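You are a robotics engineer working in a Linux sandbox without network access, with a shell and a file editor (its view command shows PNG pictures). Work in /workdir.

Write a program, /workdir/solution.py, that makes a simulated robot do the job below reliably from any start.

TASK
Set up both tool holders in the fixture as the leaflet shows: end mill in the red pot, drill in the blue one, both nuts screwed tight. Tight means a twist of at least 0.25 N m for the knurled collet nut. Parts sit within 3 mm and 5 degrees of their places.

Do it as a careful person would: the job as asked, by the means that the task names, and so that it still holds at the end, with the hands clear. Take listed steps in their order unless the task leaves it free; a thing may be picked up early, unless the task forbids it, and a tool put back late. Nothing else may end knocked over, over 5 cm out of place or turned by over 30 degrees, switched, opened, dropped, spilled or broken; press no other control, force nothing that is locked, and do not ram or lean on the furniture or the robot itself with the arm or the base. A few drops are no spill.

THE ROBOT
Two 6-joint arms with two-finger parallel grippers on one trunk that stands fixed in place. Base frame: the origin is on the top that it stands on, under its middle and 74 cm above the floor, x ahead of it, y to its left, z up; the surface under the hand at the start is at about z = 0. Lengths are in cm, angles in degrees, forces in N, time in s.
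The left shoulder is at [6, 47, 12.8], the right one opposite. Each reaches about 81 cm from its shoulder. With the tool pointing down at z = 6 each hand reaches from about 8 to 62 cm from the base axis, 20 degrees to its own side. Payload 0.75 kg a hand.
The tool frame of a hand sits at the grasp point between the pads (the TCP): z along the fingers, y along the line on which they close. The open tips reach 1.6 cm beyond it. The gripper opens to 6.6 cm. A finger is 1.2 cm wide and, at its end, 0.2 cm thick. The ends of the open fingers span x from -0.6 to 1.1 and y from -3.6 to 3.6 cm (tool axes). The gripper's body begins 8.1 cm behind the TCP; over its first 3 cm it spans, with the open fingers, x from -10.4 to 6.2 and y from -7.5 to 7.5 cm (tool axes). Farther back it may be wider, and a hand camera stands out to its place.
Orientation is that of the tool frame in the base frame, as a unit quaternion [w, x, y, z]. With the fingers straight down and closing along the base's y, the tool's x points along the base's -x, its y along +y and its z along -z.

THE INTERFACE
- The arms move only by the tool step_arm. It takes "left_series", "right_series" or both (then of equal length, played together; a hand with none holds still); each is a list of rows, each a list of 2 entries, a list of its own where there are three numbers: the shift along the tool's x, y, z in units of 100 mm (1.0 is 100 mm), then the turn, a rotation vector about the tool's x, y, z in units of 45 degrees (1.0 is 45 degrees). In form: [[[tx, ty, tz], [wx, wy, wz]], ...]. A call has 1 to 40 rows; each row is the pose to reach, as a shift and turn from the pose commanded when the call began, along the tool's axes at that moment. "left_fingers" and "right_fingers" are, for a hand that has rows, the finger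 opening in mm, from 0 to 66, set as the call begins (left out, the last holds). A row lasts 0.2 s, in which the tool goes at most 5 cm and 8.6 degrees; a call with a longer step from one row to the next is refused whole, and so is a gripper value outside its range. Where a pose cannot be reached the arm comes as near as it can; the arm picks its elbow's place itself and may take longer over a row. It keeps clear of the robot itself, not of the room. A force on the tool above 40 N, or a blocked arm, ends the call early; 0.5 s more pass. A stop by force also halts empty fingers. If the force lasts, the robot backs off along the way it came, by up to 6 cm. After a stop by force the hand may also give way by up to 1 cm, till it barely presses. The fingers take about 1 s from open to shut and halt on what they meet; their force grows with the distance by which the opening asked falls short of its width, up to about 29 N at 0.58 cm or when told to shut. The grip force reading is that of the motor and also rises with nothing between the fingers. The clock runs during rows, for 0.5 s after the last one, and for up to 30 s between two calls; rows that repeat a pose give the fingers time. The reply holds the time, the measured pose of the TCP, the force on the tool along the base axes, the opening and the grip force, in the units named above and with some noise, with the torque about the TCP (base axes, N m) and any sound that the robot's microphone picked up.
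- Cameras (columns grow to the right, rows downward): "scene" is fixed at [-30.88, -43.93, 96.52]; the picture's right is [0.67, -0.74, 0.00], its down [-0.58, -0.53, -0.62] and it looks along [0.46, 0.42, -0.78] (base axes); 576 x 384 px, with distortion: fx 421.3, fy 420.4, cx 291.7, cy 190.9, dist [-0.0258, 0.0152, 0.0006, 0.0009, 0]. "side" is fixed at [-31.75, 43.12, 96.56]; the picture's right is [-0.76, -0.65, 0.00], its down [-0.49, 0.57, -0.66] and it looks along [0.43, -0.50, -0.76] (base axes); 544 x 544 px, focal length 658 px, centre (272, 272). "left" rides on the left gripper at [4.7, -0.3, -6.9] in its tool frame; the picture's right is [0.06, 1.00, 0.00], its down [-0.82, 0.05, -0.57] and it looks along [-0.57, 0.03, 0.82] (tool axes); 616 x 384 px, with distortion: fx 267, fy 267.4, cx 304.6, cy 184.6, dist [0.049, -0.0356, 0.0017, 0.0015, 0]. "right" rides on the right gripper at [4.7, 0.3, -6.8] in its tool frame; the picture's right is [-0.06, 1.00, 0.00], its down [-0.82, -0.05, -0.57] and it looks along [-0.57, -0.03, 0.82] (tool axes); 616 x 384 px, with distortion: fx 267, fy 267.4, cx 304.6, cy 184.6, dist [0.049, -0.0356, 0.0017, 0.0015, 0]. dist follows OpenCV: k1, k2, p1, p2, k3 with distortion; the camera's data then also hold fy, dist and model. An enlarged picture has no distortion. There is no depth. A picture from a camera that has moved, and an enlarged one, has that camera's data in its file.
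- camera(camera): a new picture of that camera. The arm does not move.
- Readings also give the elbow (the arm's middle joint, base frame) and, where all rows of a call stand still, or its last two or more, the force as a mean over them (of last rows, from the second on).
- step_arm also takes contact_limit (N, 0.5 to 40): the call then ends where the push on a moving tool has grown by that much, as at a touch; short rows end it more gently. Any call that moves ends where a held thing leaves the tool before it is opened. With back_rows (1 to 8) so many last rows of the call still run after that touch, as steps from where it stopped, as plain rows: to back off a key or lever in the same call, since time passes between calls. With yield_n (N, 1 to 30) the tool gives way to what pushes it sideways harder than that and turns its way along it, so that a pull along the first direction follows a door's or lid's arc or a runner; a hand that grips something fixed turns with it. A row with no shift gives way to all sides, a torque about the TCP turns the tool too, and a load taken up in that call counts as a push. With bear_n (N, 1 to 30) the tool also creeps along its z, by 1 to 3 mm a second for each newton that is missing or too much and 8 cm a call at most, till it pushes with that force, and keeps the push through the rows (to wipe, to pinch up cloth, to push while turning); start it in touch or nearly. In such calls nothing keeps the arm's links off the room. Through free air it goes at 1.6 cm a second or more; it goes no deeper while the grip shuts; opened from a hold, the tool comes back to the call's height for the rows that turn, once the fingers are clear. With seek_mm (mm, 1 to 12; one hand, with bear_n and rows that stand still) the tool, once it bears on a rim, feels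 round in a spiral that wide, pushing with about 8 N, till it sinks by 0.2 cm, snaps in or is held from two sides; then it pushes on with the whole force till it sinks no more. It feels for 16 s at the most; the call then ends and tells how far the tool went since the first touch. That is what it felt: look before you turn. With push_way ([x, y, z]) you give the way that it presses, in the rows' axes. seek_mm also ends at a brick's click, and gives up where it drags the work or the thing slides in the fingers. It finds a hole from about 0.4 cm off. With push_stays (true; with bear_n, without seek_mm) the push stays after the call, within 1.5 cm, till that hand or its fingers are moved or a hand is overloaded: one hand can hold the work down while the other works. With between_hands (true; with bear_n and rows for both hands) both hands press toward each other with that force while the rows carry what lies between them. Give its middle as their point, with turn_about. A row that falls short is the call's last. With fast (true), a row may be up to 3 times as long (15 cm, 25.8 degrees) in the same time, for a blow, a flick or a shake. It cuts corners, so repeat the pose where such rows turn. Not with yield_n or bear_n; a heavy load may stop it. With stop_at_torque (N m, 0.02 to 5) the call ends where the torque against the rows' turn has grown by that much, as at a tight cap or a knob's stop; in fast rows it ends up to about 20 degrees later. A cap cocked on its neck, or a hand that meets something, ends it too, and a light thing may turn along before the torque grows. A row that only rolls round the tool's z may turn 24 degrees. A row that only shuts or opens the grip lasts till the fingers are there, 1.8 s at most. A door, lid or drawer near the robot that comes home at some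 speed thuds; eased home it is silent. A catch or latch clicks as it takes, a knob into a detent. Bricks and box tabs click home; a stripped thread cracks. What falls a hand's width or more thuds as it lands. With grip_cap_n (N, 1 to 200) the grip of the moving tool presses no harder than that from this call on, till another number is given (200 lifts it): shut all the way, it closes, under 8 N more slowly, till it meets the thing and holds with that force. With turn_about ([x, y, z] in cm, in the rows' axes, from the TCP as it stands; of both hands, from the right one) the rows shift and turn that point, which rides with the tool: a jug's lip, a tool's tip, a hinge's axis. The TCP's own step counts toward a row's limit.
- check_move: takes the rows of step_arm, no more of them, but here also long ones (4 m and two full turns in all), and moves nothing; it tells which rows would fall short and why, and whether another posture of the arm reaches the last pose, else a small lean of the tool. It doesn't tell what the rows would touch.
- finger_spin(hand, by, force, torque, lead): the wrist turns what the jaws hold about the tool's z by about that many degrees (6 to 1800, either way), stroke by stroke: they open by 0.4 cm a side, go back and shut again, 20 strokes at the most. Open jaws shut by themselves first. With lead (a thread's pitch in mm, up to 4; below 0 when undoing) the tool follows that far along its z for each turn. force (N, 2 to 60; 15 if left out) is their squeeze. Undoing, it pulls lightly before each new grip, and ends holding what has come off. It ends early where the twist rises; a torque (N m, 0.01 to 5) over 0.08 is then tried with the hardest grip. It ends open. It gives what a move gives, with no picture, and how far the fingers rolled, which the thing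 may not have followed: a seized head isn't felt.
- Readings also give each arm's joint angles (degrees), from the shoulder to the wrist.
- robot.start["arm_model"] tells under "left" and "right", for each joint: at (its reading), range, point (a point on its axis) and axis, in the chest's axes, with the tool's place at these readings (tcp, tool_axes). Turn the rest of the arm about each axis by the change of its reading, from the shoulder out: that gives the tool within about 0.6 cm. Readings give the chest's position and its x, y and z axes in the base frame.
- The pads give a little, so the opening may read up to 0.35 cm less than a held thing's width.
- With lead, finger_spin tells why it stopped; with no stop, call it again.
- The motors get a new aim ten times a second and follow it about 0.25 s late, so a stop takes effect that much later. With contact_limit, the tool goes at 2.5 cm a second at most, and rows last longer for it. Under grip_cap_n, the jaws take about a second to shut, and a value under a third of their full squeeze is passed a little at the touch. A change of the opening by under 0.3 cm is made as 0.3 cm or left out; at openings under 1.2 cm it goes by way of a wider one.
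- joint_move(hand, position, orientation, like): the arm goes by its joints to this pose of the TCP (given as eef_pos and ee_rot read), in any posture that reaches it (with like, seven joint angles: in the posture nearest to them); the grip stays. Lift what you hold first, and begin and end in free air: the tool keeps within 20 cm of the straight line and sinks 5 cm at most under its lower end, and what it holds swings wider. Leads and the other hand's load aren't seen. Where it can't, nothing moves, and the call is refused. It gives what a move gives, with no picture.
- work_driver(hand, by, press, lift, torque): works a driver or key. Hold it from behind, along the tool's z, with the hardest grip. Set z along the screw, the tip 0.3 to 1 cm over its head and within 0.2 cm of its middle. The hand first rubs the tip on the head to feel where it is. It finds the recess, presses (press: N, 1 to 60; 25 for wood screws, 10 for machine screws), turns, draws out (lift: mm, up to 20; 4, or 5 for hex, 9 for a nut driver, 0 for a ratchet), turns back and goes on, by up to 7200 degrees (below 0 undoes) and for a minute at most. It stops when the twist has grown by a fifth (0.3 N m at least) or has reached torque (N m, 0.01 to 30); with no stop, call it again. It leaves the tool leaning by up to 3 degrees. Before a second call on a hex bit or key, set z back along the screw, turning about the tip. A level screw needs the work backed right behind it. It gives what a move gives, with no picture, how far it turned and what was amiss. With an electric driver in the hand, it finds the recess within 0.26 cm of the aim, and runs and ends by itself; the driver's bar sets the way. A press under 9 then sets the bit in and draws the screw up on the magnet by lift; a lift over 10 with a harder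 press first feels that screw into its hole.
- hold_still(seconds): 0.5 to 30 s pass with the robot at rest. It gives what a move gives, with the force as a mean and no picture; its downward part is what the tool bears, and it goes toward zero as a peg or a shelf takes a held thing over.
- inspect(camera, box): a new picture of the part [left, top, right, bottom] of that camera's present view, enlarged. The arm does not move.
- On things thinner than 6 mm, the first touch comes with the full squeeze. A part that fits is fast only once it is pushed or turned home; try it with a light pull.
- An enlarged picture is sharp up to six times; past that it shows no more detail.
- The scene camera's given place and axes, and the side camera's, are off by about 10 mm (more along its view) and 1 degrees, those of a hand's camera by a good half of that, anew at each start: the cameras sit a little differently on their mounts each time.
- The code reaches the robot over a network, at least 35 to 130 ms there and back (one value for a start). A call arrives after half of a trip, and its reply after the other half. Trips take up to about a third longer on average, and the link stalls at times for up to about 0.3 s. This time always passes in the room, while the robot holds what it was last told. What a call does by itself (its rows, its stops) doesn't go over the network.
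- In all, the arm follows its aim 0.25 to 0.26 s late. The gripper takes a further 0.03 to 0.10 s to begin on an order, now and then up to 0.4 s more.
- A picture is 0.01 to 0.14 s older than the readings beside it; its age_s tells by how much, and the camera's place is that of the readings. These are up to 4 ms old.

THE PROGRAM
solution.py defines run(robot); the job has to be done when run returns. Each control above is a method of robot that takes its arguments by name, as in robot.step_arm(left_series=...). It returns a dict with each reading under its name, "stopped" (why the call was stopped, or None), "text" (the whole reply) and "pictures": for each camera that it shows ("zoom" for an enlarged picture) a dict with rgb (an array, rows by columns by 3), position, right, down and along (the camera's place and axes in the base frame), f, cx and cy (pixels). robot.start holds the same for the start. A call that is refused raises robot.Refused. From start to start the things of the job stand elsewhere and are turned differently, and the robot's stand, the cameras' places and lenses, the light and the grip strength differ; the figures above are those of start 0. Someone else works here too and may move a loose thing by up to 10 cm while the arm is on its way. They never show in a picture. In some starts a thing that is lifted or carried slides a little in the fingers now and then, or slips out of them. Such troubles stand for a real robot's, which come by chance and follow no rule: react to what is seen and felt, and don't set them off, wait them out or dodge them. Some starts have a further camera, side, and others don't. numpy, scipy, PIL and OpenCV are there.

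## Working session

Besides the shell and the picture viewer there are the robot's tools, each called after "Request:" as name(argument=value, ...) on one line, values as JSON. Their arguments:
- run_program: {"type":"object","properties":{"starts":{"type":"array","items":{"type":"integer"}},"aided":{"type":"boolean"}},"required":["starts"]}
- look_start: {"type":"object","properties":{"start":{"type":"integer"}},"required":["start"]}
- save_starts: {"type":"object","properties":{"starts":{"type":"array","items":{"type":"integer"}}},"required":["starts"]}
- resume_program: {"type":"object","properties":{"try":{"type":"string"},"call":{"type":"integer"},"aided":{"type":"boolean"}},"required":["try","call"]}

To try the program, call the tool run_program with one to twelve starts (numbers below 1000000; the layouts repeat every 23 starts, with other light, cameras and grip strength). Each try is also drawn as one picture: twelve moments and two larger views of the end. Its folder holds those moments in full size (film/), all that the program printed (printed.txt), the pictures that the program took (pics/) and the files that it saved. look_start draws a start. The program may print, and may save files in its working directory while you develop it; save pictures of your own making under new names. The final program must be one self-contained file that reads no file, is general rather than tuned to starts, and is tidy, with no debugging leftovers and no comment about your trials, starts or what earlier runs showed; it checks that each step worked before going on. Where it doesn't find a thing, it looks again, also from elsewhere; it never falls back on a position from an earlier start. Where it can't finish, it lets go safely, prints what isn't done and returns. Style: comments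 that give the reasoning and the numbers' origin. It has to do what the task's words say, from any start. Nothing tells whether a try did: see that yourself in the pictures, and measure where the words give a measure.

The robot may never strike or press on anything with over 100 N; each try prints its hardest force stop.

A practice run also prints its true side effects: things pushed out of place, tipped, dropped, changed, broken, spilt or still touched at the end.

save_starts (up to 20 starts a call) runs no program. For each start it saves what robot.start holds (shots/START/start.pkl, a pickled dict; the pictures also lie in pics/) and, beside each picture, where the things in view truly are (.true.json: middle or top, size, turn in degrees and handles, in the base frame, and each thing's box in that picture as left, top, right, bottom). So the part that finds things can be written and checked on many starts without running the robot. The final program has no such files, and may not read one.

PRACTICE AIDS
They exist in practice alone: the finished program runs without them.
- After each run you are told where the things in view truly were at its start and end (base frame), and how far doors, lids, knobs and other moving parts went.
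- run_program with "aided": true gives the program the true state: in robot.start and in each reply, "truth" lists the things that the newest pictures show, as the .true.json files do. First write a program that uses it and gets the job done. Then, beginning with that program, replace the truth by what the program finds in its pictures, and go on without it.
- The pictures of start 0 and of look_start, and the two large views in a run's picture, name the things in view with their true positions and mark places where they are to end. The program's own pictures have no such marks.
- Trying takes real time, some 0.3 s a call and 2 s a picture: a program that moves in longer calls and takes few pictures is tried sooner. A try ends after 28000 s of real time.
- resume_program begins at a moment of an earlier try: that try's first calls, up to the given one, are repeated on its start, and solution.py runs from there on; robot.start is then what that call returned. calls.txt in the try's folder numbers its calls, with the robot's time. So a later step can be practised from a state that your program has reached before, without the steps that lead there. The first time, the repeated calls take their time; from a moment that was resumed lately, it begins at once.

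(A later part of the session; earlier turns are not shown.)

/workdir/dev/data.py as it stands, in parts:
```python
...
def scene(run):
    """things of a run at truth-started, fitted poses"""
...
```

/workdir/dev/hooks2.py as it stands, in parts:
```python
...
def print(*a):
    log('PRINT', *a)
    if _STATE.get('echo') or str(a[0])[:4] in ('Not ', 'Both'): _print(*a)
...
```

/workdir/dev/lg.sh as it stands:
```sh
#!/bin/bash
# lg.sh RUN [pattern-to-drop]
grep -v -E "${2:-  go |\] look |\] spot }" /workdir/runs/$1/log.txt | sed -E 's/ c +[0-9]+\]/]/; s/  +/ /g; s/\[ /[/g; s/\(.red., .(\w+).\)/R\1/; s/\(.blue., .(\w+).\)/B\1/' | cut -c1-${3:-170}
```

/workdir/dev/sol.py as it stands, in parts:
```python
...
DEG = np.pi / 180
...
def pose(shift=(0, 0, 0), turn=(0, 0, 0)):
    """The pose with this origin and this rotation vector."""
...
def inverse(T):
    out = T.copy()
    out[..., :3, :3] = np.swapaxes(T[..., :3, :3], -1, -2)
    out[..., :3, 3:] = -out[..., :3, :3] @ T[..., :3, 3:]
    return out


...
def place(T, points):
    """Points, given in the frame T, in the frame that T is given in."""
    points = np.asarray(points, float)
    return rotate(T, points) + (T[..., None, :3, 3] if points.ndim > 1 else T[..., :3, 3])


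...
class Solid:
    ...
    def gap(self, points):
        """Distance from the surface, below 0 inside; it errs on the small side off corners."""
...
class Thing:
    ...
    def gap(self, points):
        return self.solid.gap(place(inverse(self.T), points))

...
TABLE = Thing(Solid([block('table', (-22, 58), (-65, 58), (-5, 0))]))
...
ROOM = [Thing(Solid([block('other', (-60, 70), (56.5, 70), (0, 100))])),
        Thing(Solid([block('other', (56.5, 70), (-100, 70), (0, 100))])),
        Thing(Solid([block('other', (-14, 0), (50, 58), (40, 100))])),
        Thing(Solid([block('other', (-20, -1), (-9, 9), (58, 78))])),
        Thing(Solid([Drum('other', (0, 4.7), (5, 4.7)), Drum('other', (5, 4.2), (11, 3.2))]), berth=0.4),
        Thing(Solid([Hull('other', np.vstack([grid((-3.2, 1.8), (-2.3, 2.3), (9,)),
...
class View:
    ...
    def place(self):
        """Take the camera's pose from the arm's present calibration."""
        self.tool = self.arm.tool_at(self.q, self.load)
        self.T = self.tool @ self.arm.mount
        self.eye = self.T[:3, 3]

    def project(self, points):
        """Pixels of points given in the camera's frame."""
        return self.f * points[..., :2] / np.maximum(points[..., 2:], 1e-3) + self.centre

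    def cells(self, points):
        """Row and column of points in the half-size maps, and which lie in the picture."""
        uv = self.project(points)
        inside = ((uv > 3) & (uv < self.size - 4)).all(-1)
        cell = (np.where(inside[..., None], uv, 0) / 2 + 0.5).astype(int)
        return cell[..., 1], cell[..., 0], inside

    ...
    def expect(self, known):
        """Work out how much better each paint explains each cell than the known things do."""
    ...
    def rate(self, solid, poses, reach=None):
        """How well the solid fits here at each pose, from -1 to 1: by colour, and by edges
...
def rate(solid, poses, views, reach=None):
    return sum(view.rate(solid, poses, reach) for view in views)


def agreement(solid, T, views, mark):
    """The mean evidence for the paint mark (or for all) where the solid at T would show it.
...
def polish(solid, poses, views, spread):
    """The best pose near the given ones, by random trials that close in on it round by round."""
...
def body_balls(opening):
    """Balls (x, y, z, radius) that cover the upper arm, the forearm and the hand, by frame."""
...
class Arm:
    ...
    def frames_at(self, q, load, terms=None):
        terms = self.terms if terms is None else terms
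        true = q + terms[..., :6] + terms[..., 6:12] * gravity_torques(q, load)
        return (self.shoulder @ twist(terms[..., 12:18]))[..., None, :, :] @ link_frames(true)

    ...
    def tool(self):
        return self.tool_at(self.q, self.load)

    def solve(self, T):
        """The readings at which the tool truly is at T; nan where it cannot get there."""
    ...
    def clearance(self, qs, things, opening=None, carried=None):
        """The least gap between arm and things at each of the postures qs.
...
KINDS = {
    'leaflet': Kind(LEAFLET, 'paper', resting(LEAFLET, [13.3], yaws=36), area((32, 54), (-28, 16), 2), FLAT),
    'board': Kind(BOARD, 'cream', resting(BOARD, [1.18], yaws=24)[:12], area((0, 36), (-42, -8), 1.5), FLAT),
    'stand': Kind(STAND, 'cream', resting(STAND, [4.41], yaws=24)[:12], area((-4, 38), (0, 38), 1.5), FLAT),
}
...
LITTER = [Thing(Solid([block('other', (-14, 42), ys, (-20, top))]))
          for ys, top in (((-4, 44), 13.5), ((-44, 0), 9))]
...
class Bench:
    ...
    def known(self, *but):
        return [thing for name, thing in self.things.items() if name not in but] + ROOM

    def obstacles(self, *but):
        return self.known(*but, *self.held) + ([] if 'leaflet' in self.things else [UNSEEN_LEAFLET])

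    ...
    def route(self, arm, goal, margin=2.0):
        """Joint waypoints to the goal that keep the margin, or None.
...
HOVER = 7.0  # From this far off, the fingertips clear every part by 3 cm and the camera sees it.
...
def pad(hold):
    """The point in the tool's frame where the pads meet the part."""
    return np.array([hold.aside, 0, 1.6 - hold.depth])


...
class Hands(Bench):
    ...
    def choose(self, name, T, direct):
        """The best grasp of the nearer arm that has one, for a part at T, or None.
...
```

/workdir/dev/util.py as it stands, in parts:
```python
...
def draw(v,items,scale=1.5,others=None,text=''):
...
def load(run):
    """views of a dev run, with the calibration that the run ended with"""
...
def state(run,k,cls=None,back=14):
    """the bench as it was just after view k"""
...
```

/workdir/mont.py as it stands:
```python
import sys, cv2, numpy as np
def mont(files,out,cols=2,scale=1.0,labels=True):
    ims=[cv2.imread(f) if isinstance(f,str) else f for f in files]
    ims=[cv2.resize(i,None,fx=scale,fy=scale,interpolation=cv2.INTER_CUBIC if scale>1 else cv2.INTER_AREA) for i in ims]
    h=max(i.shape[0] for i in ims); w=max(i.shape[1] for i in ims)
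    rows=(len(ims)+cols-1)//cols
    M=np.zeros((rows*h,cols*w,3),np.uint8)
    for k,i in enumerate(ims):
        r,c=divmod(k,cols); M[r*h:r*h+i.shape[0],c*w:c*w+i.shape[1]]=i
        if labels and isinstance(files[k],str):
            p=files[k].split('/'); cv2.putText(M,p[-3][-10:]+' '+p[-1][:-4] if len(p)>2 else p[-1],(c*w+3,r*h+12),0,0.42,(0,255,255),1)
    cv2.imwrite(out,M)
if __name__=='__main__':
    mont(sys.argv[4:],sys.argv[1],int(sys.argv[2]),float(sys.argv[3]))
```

```bash
cd /workdir; ls runs/025_start3 runs/025_start4 runs/025_start5 | head -40; ls runs/025_start5/pics | wc -l; cd dev; cat > t43.py <<'E'
from util import *
run,n,name,pos=sys.argv[1],int(sys.argv[2]),(sys.argv[3],sys.argv[4]),np.array(eval(sys.argv[5]))
b,R=load(run); k=[i for i,r in enumerate(R['views']) if r['n']==n][0]
h,R=state(run,k,Job)
solid,mark,_,_,spread=KINDS[name]; views=h.views[-14:]; others=h.known(name)
for v in views: v.place(); v.expect([TABLE]+others)
T,sc=polish(solid,pose(pos)[None],views,spread*.6)
mid=place(T,solid.middle)
print(T[:3,3],sc,agreement(solid,T,views,mark))
ims=[]
for v in views:
    r=v.rate(solid,T[None],3)[0]; d=np.linalg.norm(v.eye-mid)
    print('%.2f colour %.2f d %.0f ag %.2f'%(r,v.rate(solid,T[None])[0],d,agreement(solid,T,[v],mark)),end='; ')
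    if d<45 and v.cells(place(inverse(v.T),mid))[2]:
        u=(v.project(place(inverse(v.T),mid))*3).astype(int); im=np.pad(draw(v,[(solid,T)],3),((200,200),(200,200),(0,0)))
        ims.append(im[u[1]:u[1]+400,u[0]+50:u[0]+350])
cv2.imwrite('/workdir/v/a.png',np.hstack(ims[-5:]))
E
python3 t43.py 025_start2 25 red cutter "(25.7,-22.85,0.8)"; grep -n "PAINTS" -A16 ../src/20_solids.py | head -40
```

```text
runs/025_start3:
log.txt
pics
printed.txt
solution.py

runs/025_start4:
calls.txt
film
film.png
log.txt
pics
printed.txt
solution.py

runs/025_start5:
calls.txt
film
film.png
log.txt
pics
printed.txt
solution.py
46
[ 25.38 -22.58   0.81] 2.122165941762611 0.4260221527269088
-0.00 colour -0.03 d 32 ag -0.11; 0.00 colour 0.00 d 41 ag 0.00; 0.00 colour 0.00 d 41 ag 0.00; -0.01 colour -0.02 d 45 ag -0.12; 0.35 colour 0.20 d 50 ag 0.48; 0.21 colour -0.09 d 48 ag 0.15; 0.04 colour -0.02 d 42 ag -0.22; 0.49 colour 0.45 d 59 ag 0.32; 0.33 colour 0.05 d 24 ag 0.45; 0.26 colour -0.08 d 22 ag 0.49; 0.44 colour 0.23 d 27 ag 0.44; 7:PAINTS = {
8-    'table': ((0.00, 0.00, -0.05), (0.04, 0.03, 0.28)),
9-    'steel': ((0.24, 0.09, 0.30), (0.05, 0.04, 0.45)),
10-    'mirror': ((0.22, 0.05, -0.05), (0.10, 0.07, 0.35)),  # upright steel, showing what is below
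11-    'black': ((0.24, 0.11, -0.75), (0.06, 0.05, 0.38)),
12-    'cream': ((0.31, -0.05, 0.35), (0.03, 0.03, 0.35)),
13-    'red': ((1.05, -0.02, -0.55), (0.35, 0.08, 0.38)),
14-    'blue': ((-0.20, 0.55, -0.50), (0.26, 0.20, 0.35)),
15-    'gold': ((0.42, -0.72, -0.45), (0.10, 0.30, 0.55)),
16-    'violet': ((0.30, 0.20, -0.60), (0.06, 0.07, 0.42)),
17-    # The last three may show any colour in places: the leaflet has pictures of the parts on it.
18-    'paper': ((0.27, 0.06, 0.40), (0.03, 0.03, 0.35)),
19-    'bore': ((0.26, 0.07, -0.50), (0.06, 0.10, 0.60)),
20-    'other': ((0.22, 0.08, -0.20), (0.15, 0.15, 0.80)),
21-}
22:PAINT = {name: i for i, name in enumerate(PAINTS)}
23-
24-
25-def line_points(a, b, step):
26-    """Rows of point and direction along a straight edge."""
27-    count = int(np.clip(np.linalg.norm(b - a) / step, 1, 30))
28-    along = (np.arange(count)[:, None] + 0.5) / count
29-    return np.c_[a + along * (b - a), np.tile(unit(b - a), (count, 1))]
30-
31-
32-class Hull:
33-    """The convex hull of some corners."""
34-    cone = (0, 0, 1e3, 0)
35-
36-    def __init__(self, paint, corners):
37-        self.paint = paint
38-        self.corners = np.array(corners, float)
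```

View /workdir/v/a.png

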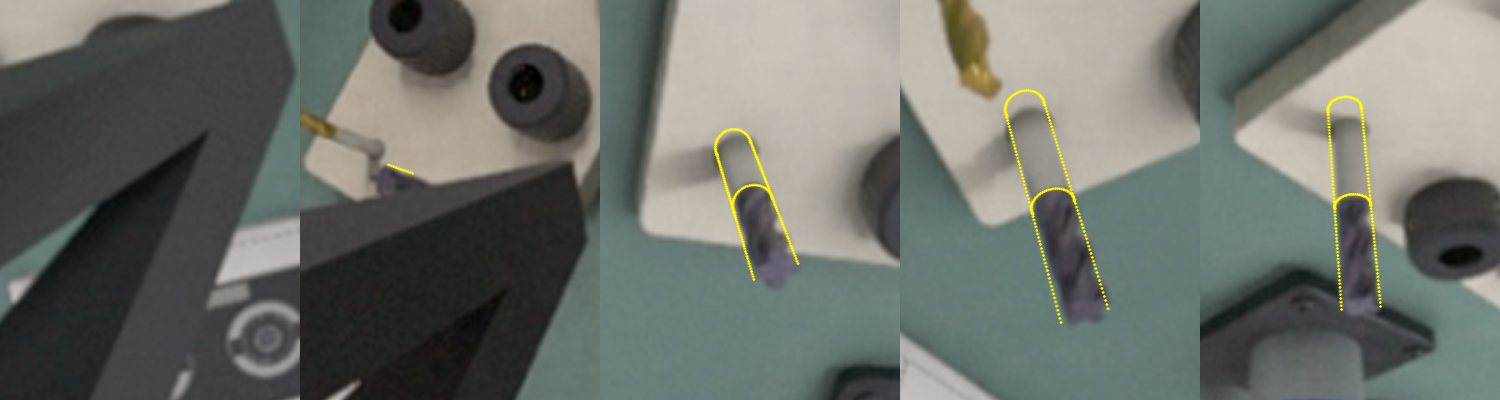

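```bash
cd /workdir; ls runs/025_start4/pics | head -50 | tr '\n' ' '; python3 - <<'E'
import json,glob
for s in (3,4,5):
    t=json.load(open(glob.glob(f'/workdir/shots/{s}/pics/*scene.true.json')[0]))
    t=t if isinstance(t,list) else t.get('things',t)
    print(s,[(x['name'],x.get('centre'),x.get('tilt'),x.get('yaw')) for x in t if 'holder' in x['name'] or 'collet' in x['name']])
E
bash dev/lg.sh 025_start4 "  go " 150 | sed -n 8,34p
```

```text
000_left.json 000_left.png 000_right.json 000_right.png 000_scene.json 000_scene.png 000_side.json 000_side.png 004_right.json 004_right.png 007_right.json 007_right.png 009_right.json 009_right.png 012_right.json 012_right.png 016_left.json 016_left.png 019_left.json 019_left.png 021_left.json 021_left.png 024_left.json 024_left.png 027_left.json 027_left.png 030_left.json 030_left.png 033_left.json 033_left.png 036_left.json 036_left.png 038_left.json 038_left.png 041_left.json 041_left.png 044_left.json 044_left.png 047_left.json 047_left.png 050_left.json 050_left.png 053_left.json 053_left.png 056_left.json 056_left.png 059_left.json 059_left.png 062_left.json 062_left.png 3 [('tool holder', [8.2, 14.1, 6.4], 9, 140.0), ('red collet', [28.0, -32.4, 1.7], 0, -37.0), ('tool holder', [13.5, 9.2, 2.0], 76, 108.0), ('blue collet', [10.2, -30.3, 2.5], 0, -88.0), ('knurled collet nut', [16.5, -23.1, 3.3], 0, -88.0), ('knurled collet nut', [16.8, -30.1, 3.3], 0, -88.0), ('collet board', [16.2, -26.6, 1.2], 0, -88.0)]
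4 [('tool holder', [7.7, 11.9, 6.5], 0, -36.0), ('red collet', [7.3, -25.8, 2.5], 0, -75.0), ('tool holder', [16.1, 34.7, 2.1], 90, 16.0), ('blue collet', [9.1, -32.5, 2.5], 0, -75.0), ('knurled collet nut', [13.6, -24.0, 3.3], 0, -75.0), ('knurled collet nut', [15.5, -30.8, 3.3], 0, -75.0), ('collet board', [14.2, -27.5, 1.2], 0, -75.0)]
5 [('tool holder', [5.0, 24.9, 2.3], 90, -131.0), ('red collet', [6.8, -24.4, 1.7], 0, -62.0), ('tool holder', [13.9, 10.8, 2.1], 76, 73.0), ('blue collet', [26.3, -33.0, 1.7], 0, -172.0), ('knurled collet nut', [17.9, -21.5, 3.3], 0, -90.0), ('knurled collet nut', [17.9, -28.5, 3.3], 0, -90.0), ('collet board', [17.5, -25.0, 1.2], 0, -90.0)]
[18 37.8] look 9 left tcp [19.34 12.67 29.59] q [-58. -3. 84. -21. 90. 7.] anch True (0.74, 435, 0.36)
[18 37.8] spot leaflet True (array([45.56, -2.78, 13.33]), 0) (0.79, 257, 0.08)
[18 37.8] find leaflet [45.56 -2.78 13.33] [44.71 -2.82 0.03] tilt 0.1
[18 37.8] spot stand True (array([15.49, 15.42, 4.39]), 0) (0.84, 1106, 0.03)
[18 37.8] find stand [15.49 15.42 4.39] [15.48 15.41 -0.02] tilt 0.1
[18 37.8] spot Rholder False (array([7.04, 11.77, 6.51]), 2) None
[20 46.6] look 10 left tcp [14.29 10.84 26. ] q [-72. 14. 68. -11. 112. 42.] anch False (0.29, 228, 1.14)
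[20 46.6] spot Rholder True (array([7.01, 11.89, 6.17]), 0) (0.67, 855, 0.21)
[20 46.6] find Rholder [7.01 11.89 6.17] [7.01 11.84 -0.28] tilt 0.4
[20 46.6] spot Bholder False (array([15.4 , 35.98, 1.83]), 81) None
[22 53.7] look 11 left tcp [23.24 26.58 19.02] q [-60. 8. 97. 16. 112. 78.] anch False (0.0, 0, 0.0)
[22 53.7] spot Bholder False (array([15.35, 34.95, 2.01]), 90) None
[24 59.2] look 12 left tcp [30.82 31.29 18.57] q [-34. 10. 92. 3. 110. 129.] anch False (0.5, 4, 0.02)
[24 59.2] spot Bholder False (array([15.4 , 34.87, 2.02]), 89) None
[26 64.6] look 13 left tcp [29.89 43.71 20.68] q [-3. -3. 103. -5. 108. 102.] anch True (0.71, 377, 0.39)
[26 64.6] spot Bholder False (array([18.49, 35.93, 2.06]), 91) (0.44, 662, 0.15)
[28 69.5] look 14 left tcp [36.77 35.9 25.95] q [-14. 12. 74. -12. 121. 47.] anch True (0.81, 231, 0.21)
[28 69.5] spot Bholder False (array([18.51, 35.9 , 2.06]), 94) (0.41, 870, 0.22)
[30 76.5] look 15 left tcp [16.5 25.14 19.32] q [-68. 0. 103. 6. 108. -58.] anch False (0.0, 0, 0.0)
[30 76.5] spot Bholder False (array([18.7 , 35.93, 2.07]), 91) (0.39, 1539, 0.14)
[32 84.6] look 16 left tcp [10.96 20.08 19.27] q [-87. 3. 99. 12. 104. -153.] anch False (0.0, 0, 0.0)
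[32 84.6] spot Bholder False (array([18.63, 35.86, 1.97]), 88) (0.36, 1547, 0.18)
[34 91.1] look 17 left tcp [23.91 18.58 19.01] q [-60. 20. 78. 4. 116. -150.] anch False (0.0, 0, 0.0)
[34 91.1] spot Bholder False (array([42.03, 17.17, 6.66]), 23) None
[36 100.9] look 18 left tcp [-8.93 18.8 21.6 ] q [-133. -1. 99. 27. 92. -91.] anch True (0.77, 327, 0.04)
[36 100.9] spot Bholder False (array([41.76, 16.73, 6.86]), 23) None
[38 113.8] look 19 left tcp [43.96 28.42 17.85] q [-7. 4. 107. -51. 64. -162.] anch True (0.77, 375, 0.28)
```

```bash
cd /workdir; ls runs/025_start3/pics/*.png | sed -n 9,18p | tr '\n' ' '; ls runs/025_start5/pics/*.png | sed -n 13,20p | tr '\n' ' '; python3 mont.py v/a.png 3 0.85 $(ls runs/025_start3/pics/*.png | sed -n 13,15p) $(ls runs/025_start5/pics/*.png | sed -n 15,17p); bash dev/lg.sh 025_start3 "  go " 150 | grep -E "look|Rcollet" | sed -n 1,16p
```

```text
runs/025_start3/pics/015_left.png runs/025_start3/pics/018_left.png runs/025_start3/pics/021_left.png runs/025_start3/pics/024_left.png runs/025_start3/pics/028_right.png runs/025_start3/pics/031_right.png runs/025_start3/pics/034_right.png runs/025_start3/pics/037_right.png runs/025_start3/pics/040_right.png runs/025_start3/pics/044_right.png runs/025_start5/pics/028_left.png runs/025_start5/pics/031_left.png runs/025_start5/pics/035_right.png runs/025_start5/pics/038_right.png runs/025_start5/pics/041_right.png runs/025_start5/pics/044_right.png runs/025_start5/pics/047_right.png runs/025_start5/pics/050_right.png [3 5.0] look 2 right tcp [13.08 -27.65 25.77] q [40. -39. 123. 32. 88. 13.] anch True (0.3, 382, 0.66)
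[5 9.2] look 3 right tcp [19.72 -11.09 31.16] q [51. 4. 77. 40. 99. 76.] anch True (0.44, 390, 1.02)
[7 12.2] look 4 right tcp [4.57 -15.32 31.12] q [94. -21. 99. -2. 78. 116.] anch True (0.36, 421, 0.58)
[9 16.1] look 5 right tcp [2.32 -22.51 17.71] q [121. -41. 143. -34. 52. 102.] anch True (0.85, 418, 0.25)
[12 25.4] look 6 left tcp [19.73 9.2 30.05] q [-54. 5. 76. -34. 99. -40.] anch True (0.45, 354, 0.7)
[14 35.3] look 7 left tcp [2.1 12.94 19.1 ] q [-121. -8. 118. 49. 76. -23.] anch True (0.46, 403, 0.14)
[16 45.6] look 8 left tcp [-0.6 11.03 27.99] q [-111. -9. 93. 21. 84. -102.] anch True (0.36, 430, 0.33)
[18 57.4] look 9 left tcp [20.68 -0.27 31.11] q [-58. 22. 51. -38. 98. -102.] anch True (0.76, 414, 0.11)
[18 57.4] spot Rcollet False (array([27.78, -33.11, 1.67]), 4) None
[21 77.9] look 10 right tcp [34.42 -39.69 15.92] q [4. 9. 99. 18. 102. -45.] anch True (0.84, 152, 0.17)
[21 77.9] spot Rcollet False (array([27.73, -32.83, 1.91]), 2) None
[23 86.0] look 11 right tcp [24.21 -42.12 14.3 ] q [-27. -25. 142. 40. 83. -2.] anch False (0.0, 0, 0.0)
[23 86.0] spot Rcollet False (array([35.47, -15.43, 1.16]), 89) None
[25 93.9] look 12 right tcp [32.05 -25.26 14.44] q [26. -11. 124. 32. 54. -21.] anch False (0.43, 7, 0.03)
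[25 93.9] spot Rcollet False (array([35.72, -14.52, 1.07]), 75) None
[27 102.3] look 13 right tcp [14.28 -32.74 26.55] q [38. -24. 112. 22. 115. 61.] anch True (0.95, 166, 0.03)
```

View /workdir/v/a.png

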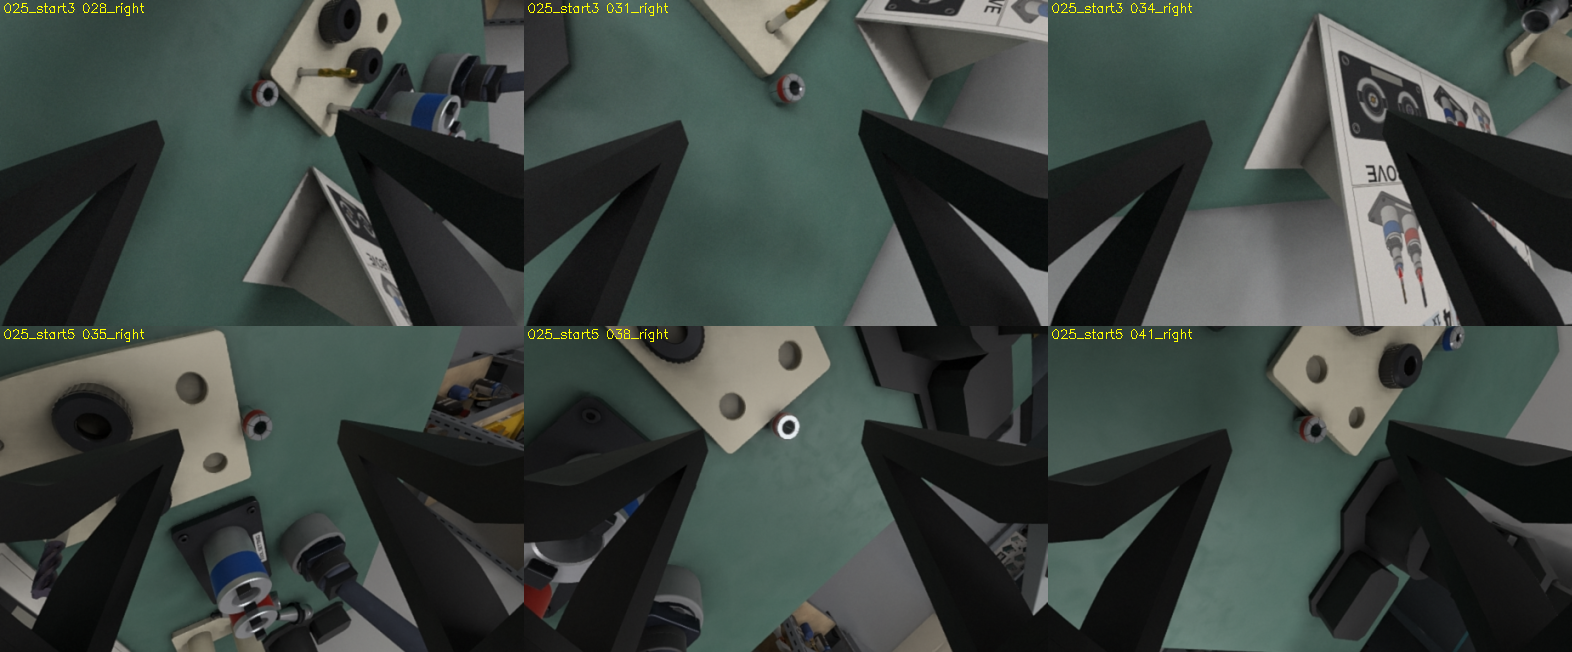

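```bash
cd /workdir; bash dev/lg.sh 025_start0 "nudge|\] spot |\] find" 170 | grep -B7 -A4 "no clear way" | head -30; cd dev; cat > t44.py <<'E'
from util import *
run='025_start6'
b,R=load(run); k=[i for i,r in enumerate(R['views']) if r['n']==81][0]
h,R=state(run,k,Job); name=('red','holder'); arm=h.left
print({n:t.middle for n,t in h.things.items() if 'holder' in n or n=='stand'})
g=h.choose(name,h.things[name].T,True); tool=h.things[name].T@inverse(g.grip)
goal=arm.solve(tool@pose(-HOVER*Z)); print(goal/DEG, arm.q/DEG, (tool@pose(-HOVER*Z))[:3,3])
ends=np.array([arm.q,goal])
print(arm.clearance(ends,LITTER),arm.clearance(ends,h.obstacles()),[ (n,arm.clearance(ends[1:],[t])[0].round(1)) for n,t in h.things.items()],[arm.clearance(ends[1:],[t])[0].round(1) for t in ROOM])
t=time.time(); print(h.route(arm,goal),h.route(arm,goal,1.0),time.time()-t)
rises=arm.solve(pose(np.outer((3,6,10,15,20),Z))@tool@pose(-HOVER*Z)); print(rises/DEG)
E
python3 t44.py
```

```text
[60 169.5] go l v 3 tcp [22.99 -8.65 10.91] err [-0.08 0.03 -0.1 ] dq [-0.05 0.03 0.22 -0.25 0. 0.11] F [-2. 2. -3.] M 0.12
[60 169.5] lower 3.75 short -0.10 tcp [22.99 -8.65 10.91] F [-1.7, 2.3, -2.7]
[61 169.5] look 23 left tcp [23.05 -8.7 10.84] q [-57. 34. 89. -86. 55. -64.] anch True (0.77, 148, 0.16)
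[61 169.5] measure foot [-7.49 -0.01 3.19] slant -70.5 side -0.0 | [22.86 -9.05 2.71] tilt 0.7 w 4.52 TRUE d [-0.13 0.13 0.14] tilt 1
[62 172.0] fingers [4.9] -> 4.91 0.0 z 10.76
[63 173.0] fingers [5.6] -> 5.62 0.1 z 10.76
[64 175.2] go l v 10 tcp [26.04 -3.02 13.51] err [-0.03 -0.16 0.35] dq [-0.12 -0.13 -0.21 -0.44 0.06 0.3 ] F [6. -9. -4.] M 0.24
[64 175.2] PRINT no clear way for the left arm
[65 184.3] fingers [6.6] -> 6.61 0.1 z 13.64
[66 186.3] go l v 10 tcp [29.07 2.91 15.66] err [-0.05 0.01 -0.32] dq [-0.05 0.28 0.09 0.14 -0.08 0.03] F [7. -7. -4.] M 0.26
[67 193.6] go l v 20.0 tcp [41. 44.01 30.52] err [0.08 0.08 0.08] dq [0.46 0.19 -0.38 -0.57 0.2 0.38] F [-9. -1. -7.] M 0.0
[67 193.6] turning_plan room 2.9 sweep 90
{'stand': array([12.27, 19.16,  4.44]), ('blue', 'holder'): array([ 16.02, -11.16,   8.4 ])}Traceback (most recent call last):
  File "/workdir/dev/t44.py", line 6, in <module>
    g=h.choose(name,h.things[name].T,True); tool=h.things[name].T@inverse(g.grip)
                    ~~~~~~~~^^^^^^
KeyError: ('red', 'holder')
```

```bash
cd /workdir/dev; sed -i "s/h,R=state(run,k,Job); name=('red','holder'); arm=h.left/h,R=state(run,k,Job); name=('red','holder'); arm=h.left; h.things[name]=Thing(HOLDER,R['views'][k-1]['things'][name])/" t44.py; python3 t44.py
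```

```text
{'stand': array([12.27, 19.16,  4.44]), ('blue', 'holder'): array([ 16.02, -11.16,   8.4 ]), ('red', 'holder'): array([29.64, 13.54,  2.28])}
[-64.47  31.77  71.71  13.06  92.91  20.12] [-21.58  -0.76 103.49 -32.64  88.86 -10.42] [29.25  8.92  9.32]
[ 3.39 -5.97] [4.14 1.79] [('fixture', np.float64(3.7)), ('leaflet', np.float64(1.8)), ('stand', np.float64(6.2)), (('blue', 'holder'), np.float64(5.8)), ('board', np.float64(7.5)), (('red', 'collet'), np.float64(7.5)), (('blue', 'collet'), np.float64(7.5)), (('red', 'cutter'), np.float64(7.5)), (('blue', 'cutter'), np.float64(7.5)), (('red', 'nut'), np.float64(7.5)), (('blue', 'nut'), np.float64(7.5)), (('red', 'holder'), np.float64(4.1))] [np.float64(7.5), np.float64(7.5), np.float64(7.5), np.float64(7.5), np.float64(7.5), np.float64(7.5), np.float64(7.5), np.float64(7.5), np.float64(7.5), np.float64(7.5)]
None None 5.300996541976929
[[-64.47  30.55  67.94  13.16  97.79  21.13]
 [-64.47  29.9   63.29  13.36 102.99  22.24]
 [-64.46  30.1   55.3   13.87 110.6   23.96]
 [   nan    nan    nan    nan    nan    nan]
 [   nan    nan    nan    nan    nan    nan]]
```

```bash
cd /workdir/dev; cat >> t44.py <<'E'
for q in rises[:3]:
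    qs=np.linspace(goal,q,5); print(arm.clearance(qs,LITTER),arm.clearance(qs,h.obstacles()))
qs=np.linspace(rises[2],arm.q,9); print(arm.clearance(qs,LITTER),arm.clearance(qs,h.obstacles()))
print(h.things['leaflet'].T, arm.opening)
fr=arm.frames_at(np.array([goal,*rises[:3]]),0)
for link,bb in body_balls(6.6).items():
    P=place(fr[:,link],bb[:,:3]); g_=h.things['leaflet'].gap(P.reshape(-1,3)).reshape(len(fr),-1)-bb[:,3]; print(link,g_.min(1),P[np.arange(4),g_.argmin(1)])
E
python3 t44.py | tail -22
```

```text
 [   nan    nan    nan    nan    nan    nan]
 [   nan    nan    nan    nan    nan    nan]]
[-5.97 -5.22 -4.47 -3.72 -2.97] [1.79 2.02 0.15 0.59 0.2 ]
[-5.97 -4.48 -2.98 -1.48  0.03] [1.79 0.12 0.15 1.17 0.38]
[-5.97 -3.49 -0.99  1.52  4.03] [1.79 0.67 1.47 0.35 2.  ]
[4.03 4.05 3.73 3.44 3.25 3.15 3.14 3.23 3.39] [2.   1.76 1.82 1.76 0.66 2.82 2.88 4.39 4.14]
[[ 0.04  1.    0.01 43.22]
 [-1.    0.04  0.   -8.27]
 [ 0.   -0.01  1.   -0.01]
 [ 0.    0.    0.    1.  ]] 6.61
1 [22.69 23.26 23.58 23.48] [[16.76 29.19 34.88]
 [16.55 29.62 35.31]
 [16.43 29.85 35.55]
 [16.47 29.78 35.48]]
2 [1.79 3.18 5.36 8.79] [[28.06  2.22 28.13]
 [28.06  2.22 31.13]
 [28.06  2.22 34.13]
 [28.06  2.22 38.13]]
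6 [2.81 0.2  0.38 2.  ] [[29.57  3.11 19.51]
 [30.32 -1.16 29.01]
 [30.35  3.95 29.57]
 [29.5  11.38 28.62]]
```

```bash
cd /workdir; sed -n 32,221p src/20_solids.py
```

```text
class Hull:
    """The convex hull of some corners."""
    cone = (0, 0, 1e3, 0)

    def __init__(self, paint, corners):
        self.paint = paint
        self.corners = np.array(corners, float)
        self.planes = np.unique(ConvexHull(self.corners).equations.round(6), axis=0)

    def creases(self, step):
        on = np.abs(self.corners @ self.planes[:, :3].T + self.planes[:, 3]) < 1e-3
        return [line_points(self.corners[i], self.corners[j], step)
                for i in range(len(on)) for j in range(i) if (on[i] & on[j]).sum() > 1]

    def limbs(self, eye, step):
        return []


def block(paint, xs, ys, zs):
    return Hull(paint, grid(xs, ys, zs))


class Drum:
    """An upright cone or cylinder from (z, radius) low to high, perhaps cut off by a plane."""

    def __init__(self, paint, low, high, x=0.0, y=0.0, cut=None, rims=(True, True)):
        self.paint, self.ends, self.rims = paint, (low, high), rims
        slope = (high[1] - low[1]) / (high[0] - low[0])
        self.cone = (x, y, low[1] - slope * low[0], slope)
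        self.planes = np.array([(0, 0, -1, low[0]), (0, 0, 1, -high[0])] + ([cut] if cut else []))
        self.corners = np.vstack([grid((x - r, x + r), (y - r, y + r), (z,)) for z, r in self.ends])

    def rim(self, end, angles):
        z, r = self.ends[end]
        c, s = np.cos(angles), np.sin(angles)
        return np.c_[self.cone[0] + r * c, self.cone[1] + r * s, 0 * c + z, -s, c, 0 * c]

    def uncut(self, rows):
        return rows[(rows[:, :3] @ self.planes[:, :3].T + self.planes[:, 3] < 1e-6).all(1)]

    def creases(self, step):
        counts = [max(int(2 * np.pi * r / step), 8) for z, r in self.ends]
        rows = [self.uncut(self.rim(end, np.arange(n) * 2 * np.pi / n))
                for end, n in enumerate(counts) if self.rims[end]]
        if len(self.planes) > 2 and rows:
            cut = self.planes[2]
            angles = heading(cut) + np.arccos(-cut[3] / self.ends[0][1]) * np.array([1, -1])
            (a, b), (c, d) = self.rim(0, angles)[:, :3], self.rim(1, angles)[:, :3]
            rows += [line_points(*ends, step / 2) for ends in ((a, b), (c, d), (a, c), (b, d))]
        return rows

    def limbs(self, eye, step):
        """The two lines where rays from the eye graze the mantle."""
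        x, y, radius, slope = self.cone
        off = eye - (x, y, 0)
        cosine = (radius + slope * eye[2]) / (np.hypot(off[0], off[1]) + 1e-9)
        if abs(cosine) >= 1 or self.ends[1][0] - self.ends[0][0] < step / 2:
            return []
        angles = heading(off) + np.arccos(cosine) * np.array([1, -1])
        return [self.uncut(line_points(a[:3], b[:3], step))
                for a, b in zip(self.rim(0, angles), self.rim(1, angles))]


def lathe(paint, profile, **more):
    """Drums along a profile of (z, radius) corners."""
    return [Drum(paint, a, b, rims=(i == 0 or profile[i - 1][0] == a[0], True), **more)
            for i, (a, b) in enumerate(zip(profile, profile[1:])) if b[0] > a[0]]


def mouth(paint, z, radius, **more):
    """The opening of a bore, which for the eye is a disc on the face."""
    return Drum(paint, (z - 0.004, radius), (z + 0.004, radius), rims=(False, True), **more)


def sphere_points(count):
    i = np.arange(count) + 0.5
    z, angle = 1 - 2 * i / count, i * np.pi * (3 - 5 ** 0.5)
    return np.c_[np.sqrt(1 - z * z) * np.cos(angle), np.sqrt(1 - z * z) * np.sin(angle), z]


BEARINGS = sphere_points(160)  # 16 degrees apart: a solid looks much the same within that.


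class Solid:
    """A union of convex pieces; step is the spacing of the points along its edges."""

    def __init__(self, pieces, step=0.5):
        self.pieces, self.step = pieces, step
        sides = max(len(p.planes) for p in pieces)
        planes = np.array([np.resize(p.planes, (sides, 4)) for p in pieces])
        self.normals = planes[..., :3].transpose(1, 2, 0)
        self.offsets = planes[..., 3].T[:, None]
        self.cones = np.array([p.cone for p in pieces], float).T
        self.paints = np.array([PAINT[p.paint] for p in pieces])
        corners = np.vstack([p.corners for p in pieces])
        self.low, self.high = corners.min(0), corners.max(0)
        self.middle = (self.low + self.high) / 2
        self.radius = np.linalg.norm(self.high - self.middle)

    def gap(self, points):
        """Distance from the surface, below 0 inside; it errs on the small side off corners."""
        gaps = np.linalg.norm(points - np.clip(points, self.low, self.high), axis=-1)
        near = gaps < 4
        P = points[near]
        x, y, radius, slope = self.cones
        mantle = np.hypot(P[:, :1] - x, P[:, 1:2] - y) - radius - slope * P[:, 2:]
        faces = (P @ self.normals + self.offsets).max(0)
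        exact = np.maximum(faces, mantle / np.hypot(1, slope)).min(1)
        gaps[near] = np.where(gaps[near] > 0, np.maximum(exact, gaps[near]), exact)
        return gaps

    def cast(self, eye, rays, shrink=0.0):
        """Distance to the first hit along each unit ray (inf for none), and the paint there."""
        depth, paint = np.full(len(rays), np.inf), np.zeros(len(rays), int)
        off = self.middle - eye
        near = off @ off - np.maximum(rays @ off, 0) ** 2 < self.radius ** 2
        D = rays[near]
        rate = D @ self.normals + 1e-12
        t = -((eye @ self.normals)[:, None] + self.offsets + shrink) / rate
        enter = np.where(rate < 0, t, -np.inf).max(0)
        leave = np.where(rate > 0, t, np.inf).min(0)
        x, y, radius, slope = self.cones
        x, y, radius = eye[0] - x, eye[1] - y, radius + slope * eye[2] - shrink
        widen = slope * D[:, 2:]
        a = D[:, :1] ** 2 + D[:, 1:2] ** 2 - widen ** 2 + 1e-12
        b = x * D[:, :1] + y * D[:, 1:2] - radius * widen
        square = b * b - a * (x * x + y * y - radius ** 2)
        root = np.sqrt(np.maximum(square, 0))
        enter = np.maximum(enter, np.where((a > 0) | (widen > 0), (-b - root) / a, -np.inf))
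        leave = np.minimum(leave, np.where((a > 0) | (widen < 0), (-b + root) / a, np.inf))
        enter[(enter >= leave) | (leave < 0)] = np.inf
        depth[near], paint[near] = enter.min(1), self.paints[enter.argmin(1)]
        return depth, paint

    @cached_property
    def creases(self):
        return np.vstack([rows for p in self.pieces for rows in p.creases(self.step)])

    def hides(self, eye, points):
        reach = np.linalg.norm(points - eye, axis=1)
        return self.cast(eye, unit(points - eye), shrink=0.012)[0] < reach

    def outline(self, eye):
        """Rows of point and direction on the edges that are seen from the eye."""
        limbs = [rows for p in self.pieces for rows in p.limbs(eye, self.step)]
        rows = np.vstack([self.creases] + limbs)
        return rows[~self.hides(eye, rows[:, :3])]

    @cached_property
    def glimpses(self):
        """From each bearing: 64 surface points, their paints, 64 edge rows and the area shown."""
        out = []
        for bearing in BEARINGS:
            eye = self.middle + bearing * max(20, 3 * self.radius)
            side = unit(np.cross(bearing, Z if abs(bearing[2]) < 0.99 else X))
            axes = np.array([side, np.cross(bearing, side)])
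            spread = (grid(*zip(self.low, self.high)) - self.middle) @ axes.T
            size = spread.max(0) * 1.1
            rays = unit(self.middle + (grid(*[np.linspace(-1, 1, 24)] * 2) * size) @ axes - eye)
            depth, paint = self.cast(eye, rays)
            hit = np.flatnonzero(depth < np.inf)
            pick = np.resize(RNG.permutation(hit), 64)
            edges = self.outline(eye)
            out.append((eye + rays[pick] * depth[pick, None], paint[pick],
                        edges[np.resize(RNG.permutation(len(edges)), 64)],
                        size.prod() * len(hit)))
        points, paints, edges, area = map(np.array, zip(*out))
        return points, paints, edges, area / area.mean()


class Thing:
    """A solid at a pose in the world. berth is the extra room that the arms must leave it."""

    def __init__(self, solid, T=np.eye(4), berth=0.0):
        self.solid, self.T, self.berth = solid, T, berth

    @property
    def middle(self):
        return place(self.T, self.solid.middle)

    def gap(self, points):
        return self.solid.gap(place(inverse(self.T), points))

    def cast(self, eye, rays):
        back = inverse(self.T)
        return self.solid.cast(place(back, eye), rotate(back, rays))

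    def hides(self, eye, points):
        back = inverse(self.T)
        return self.solid.hides(place(back, eye), place(back, points))
```

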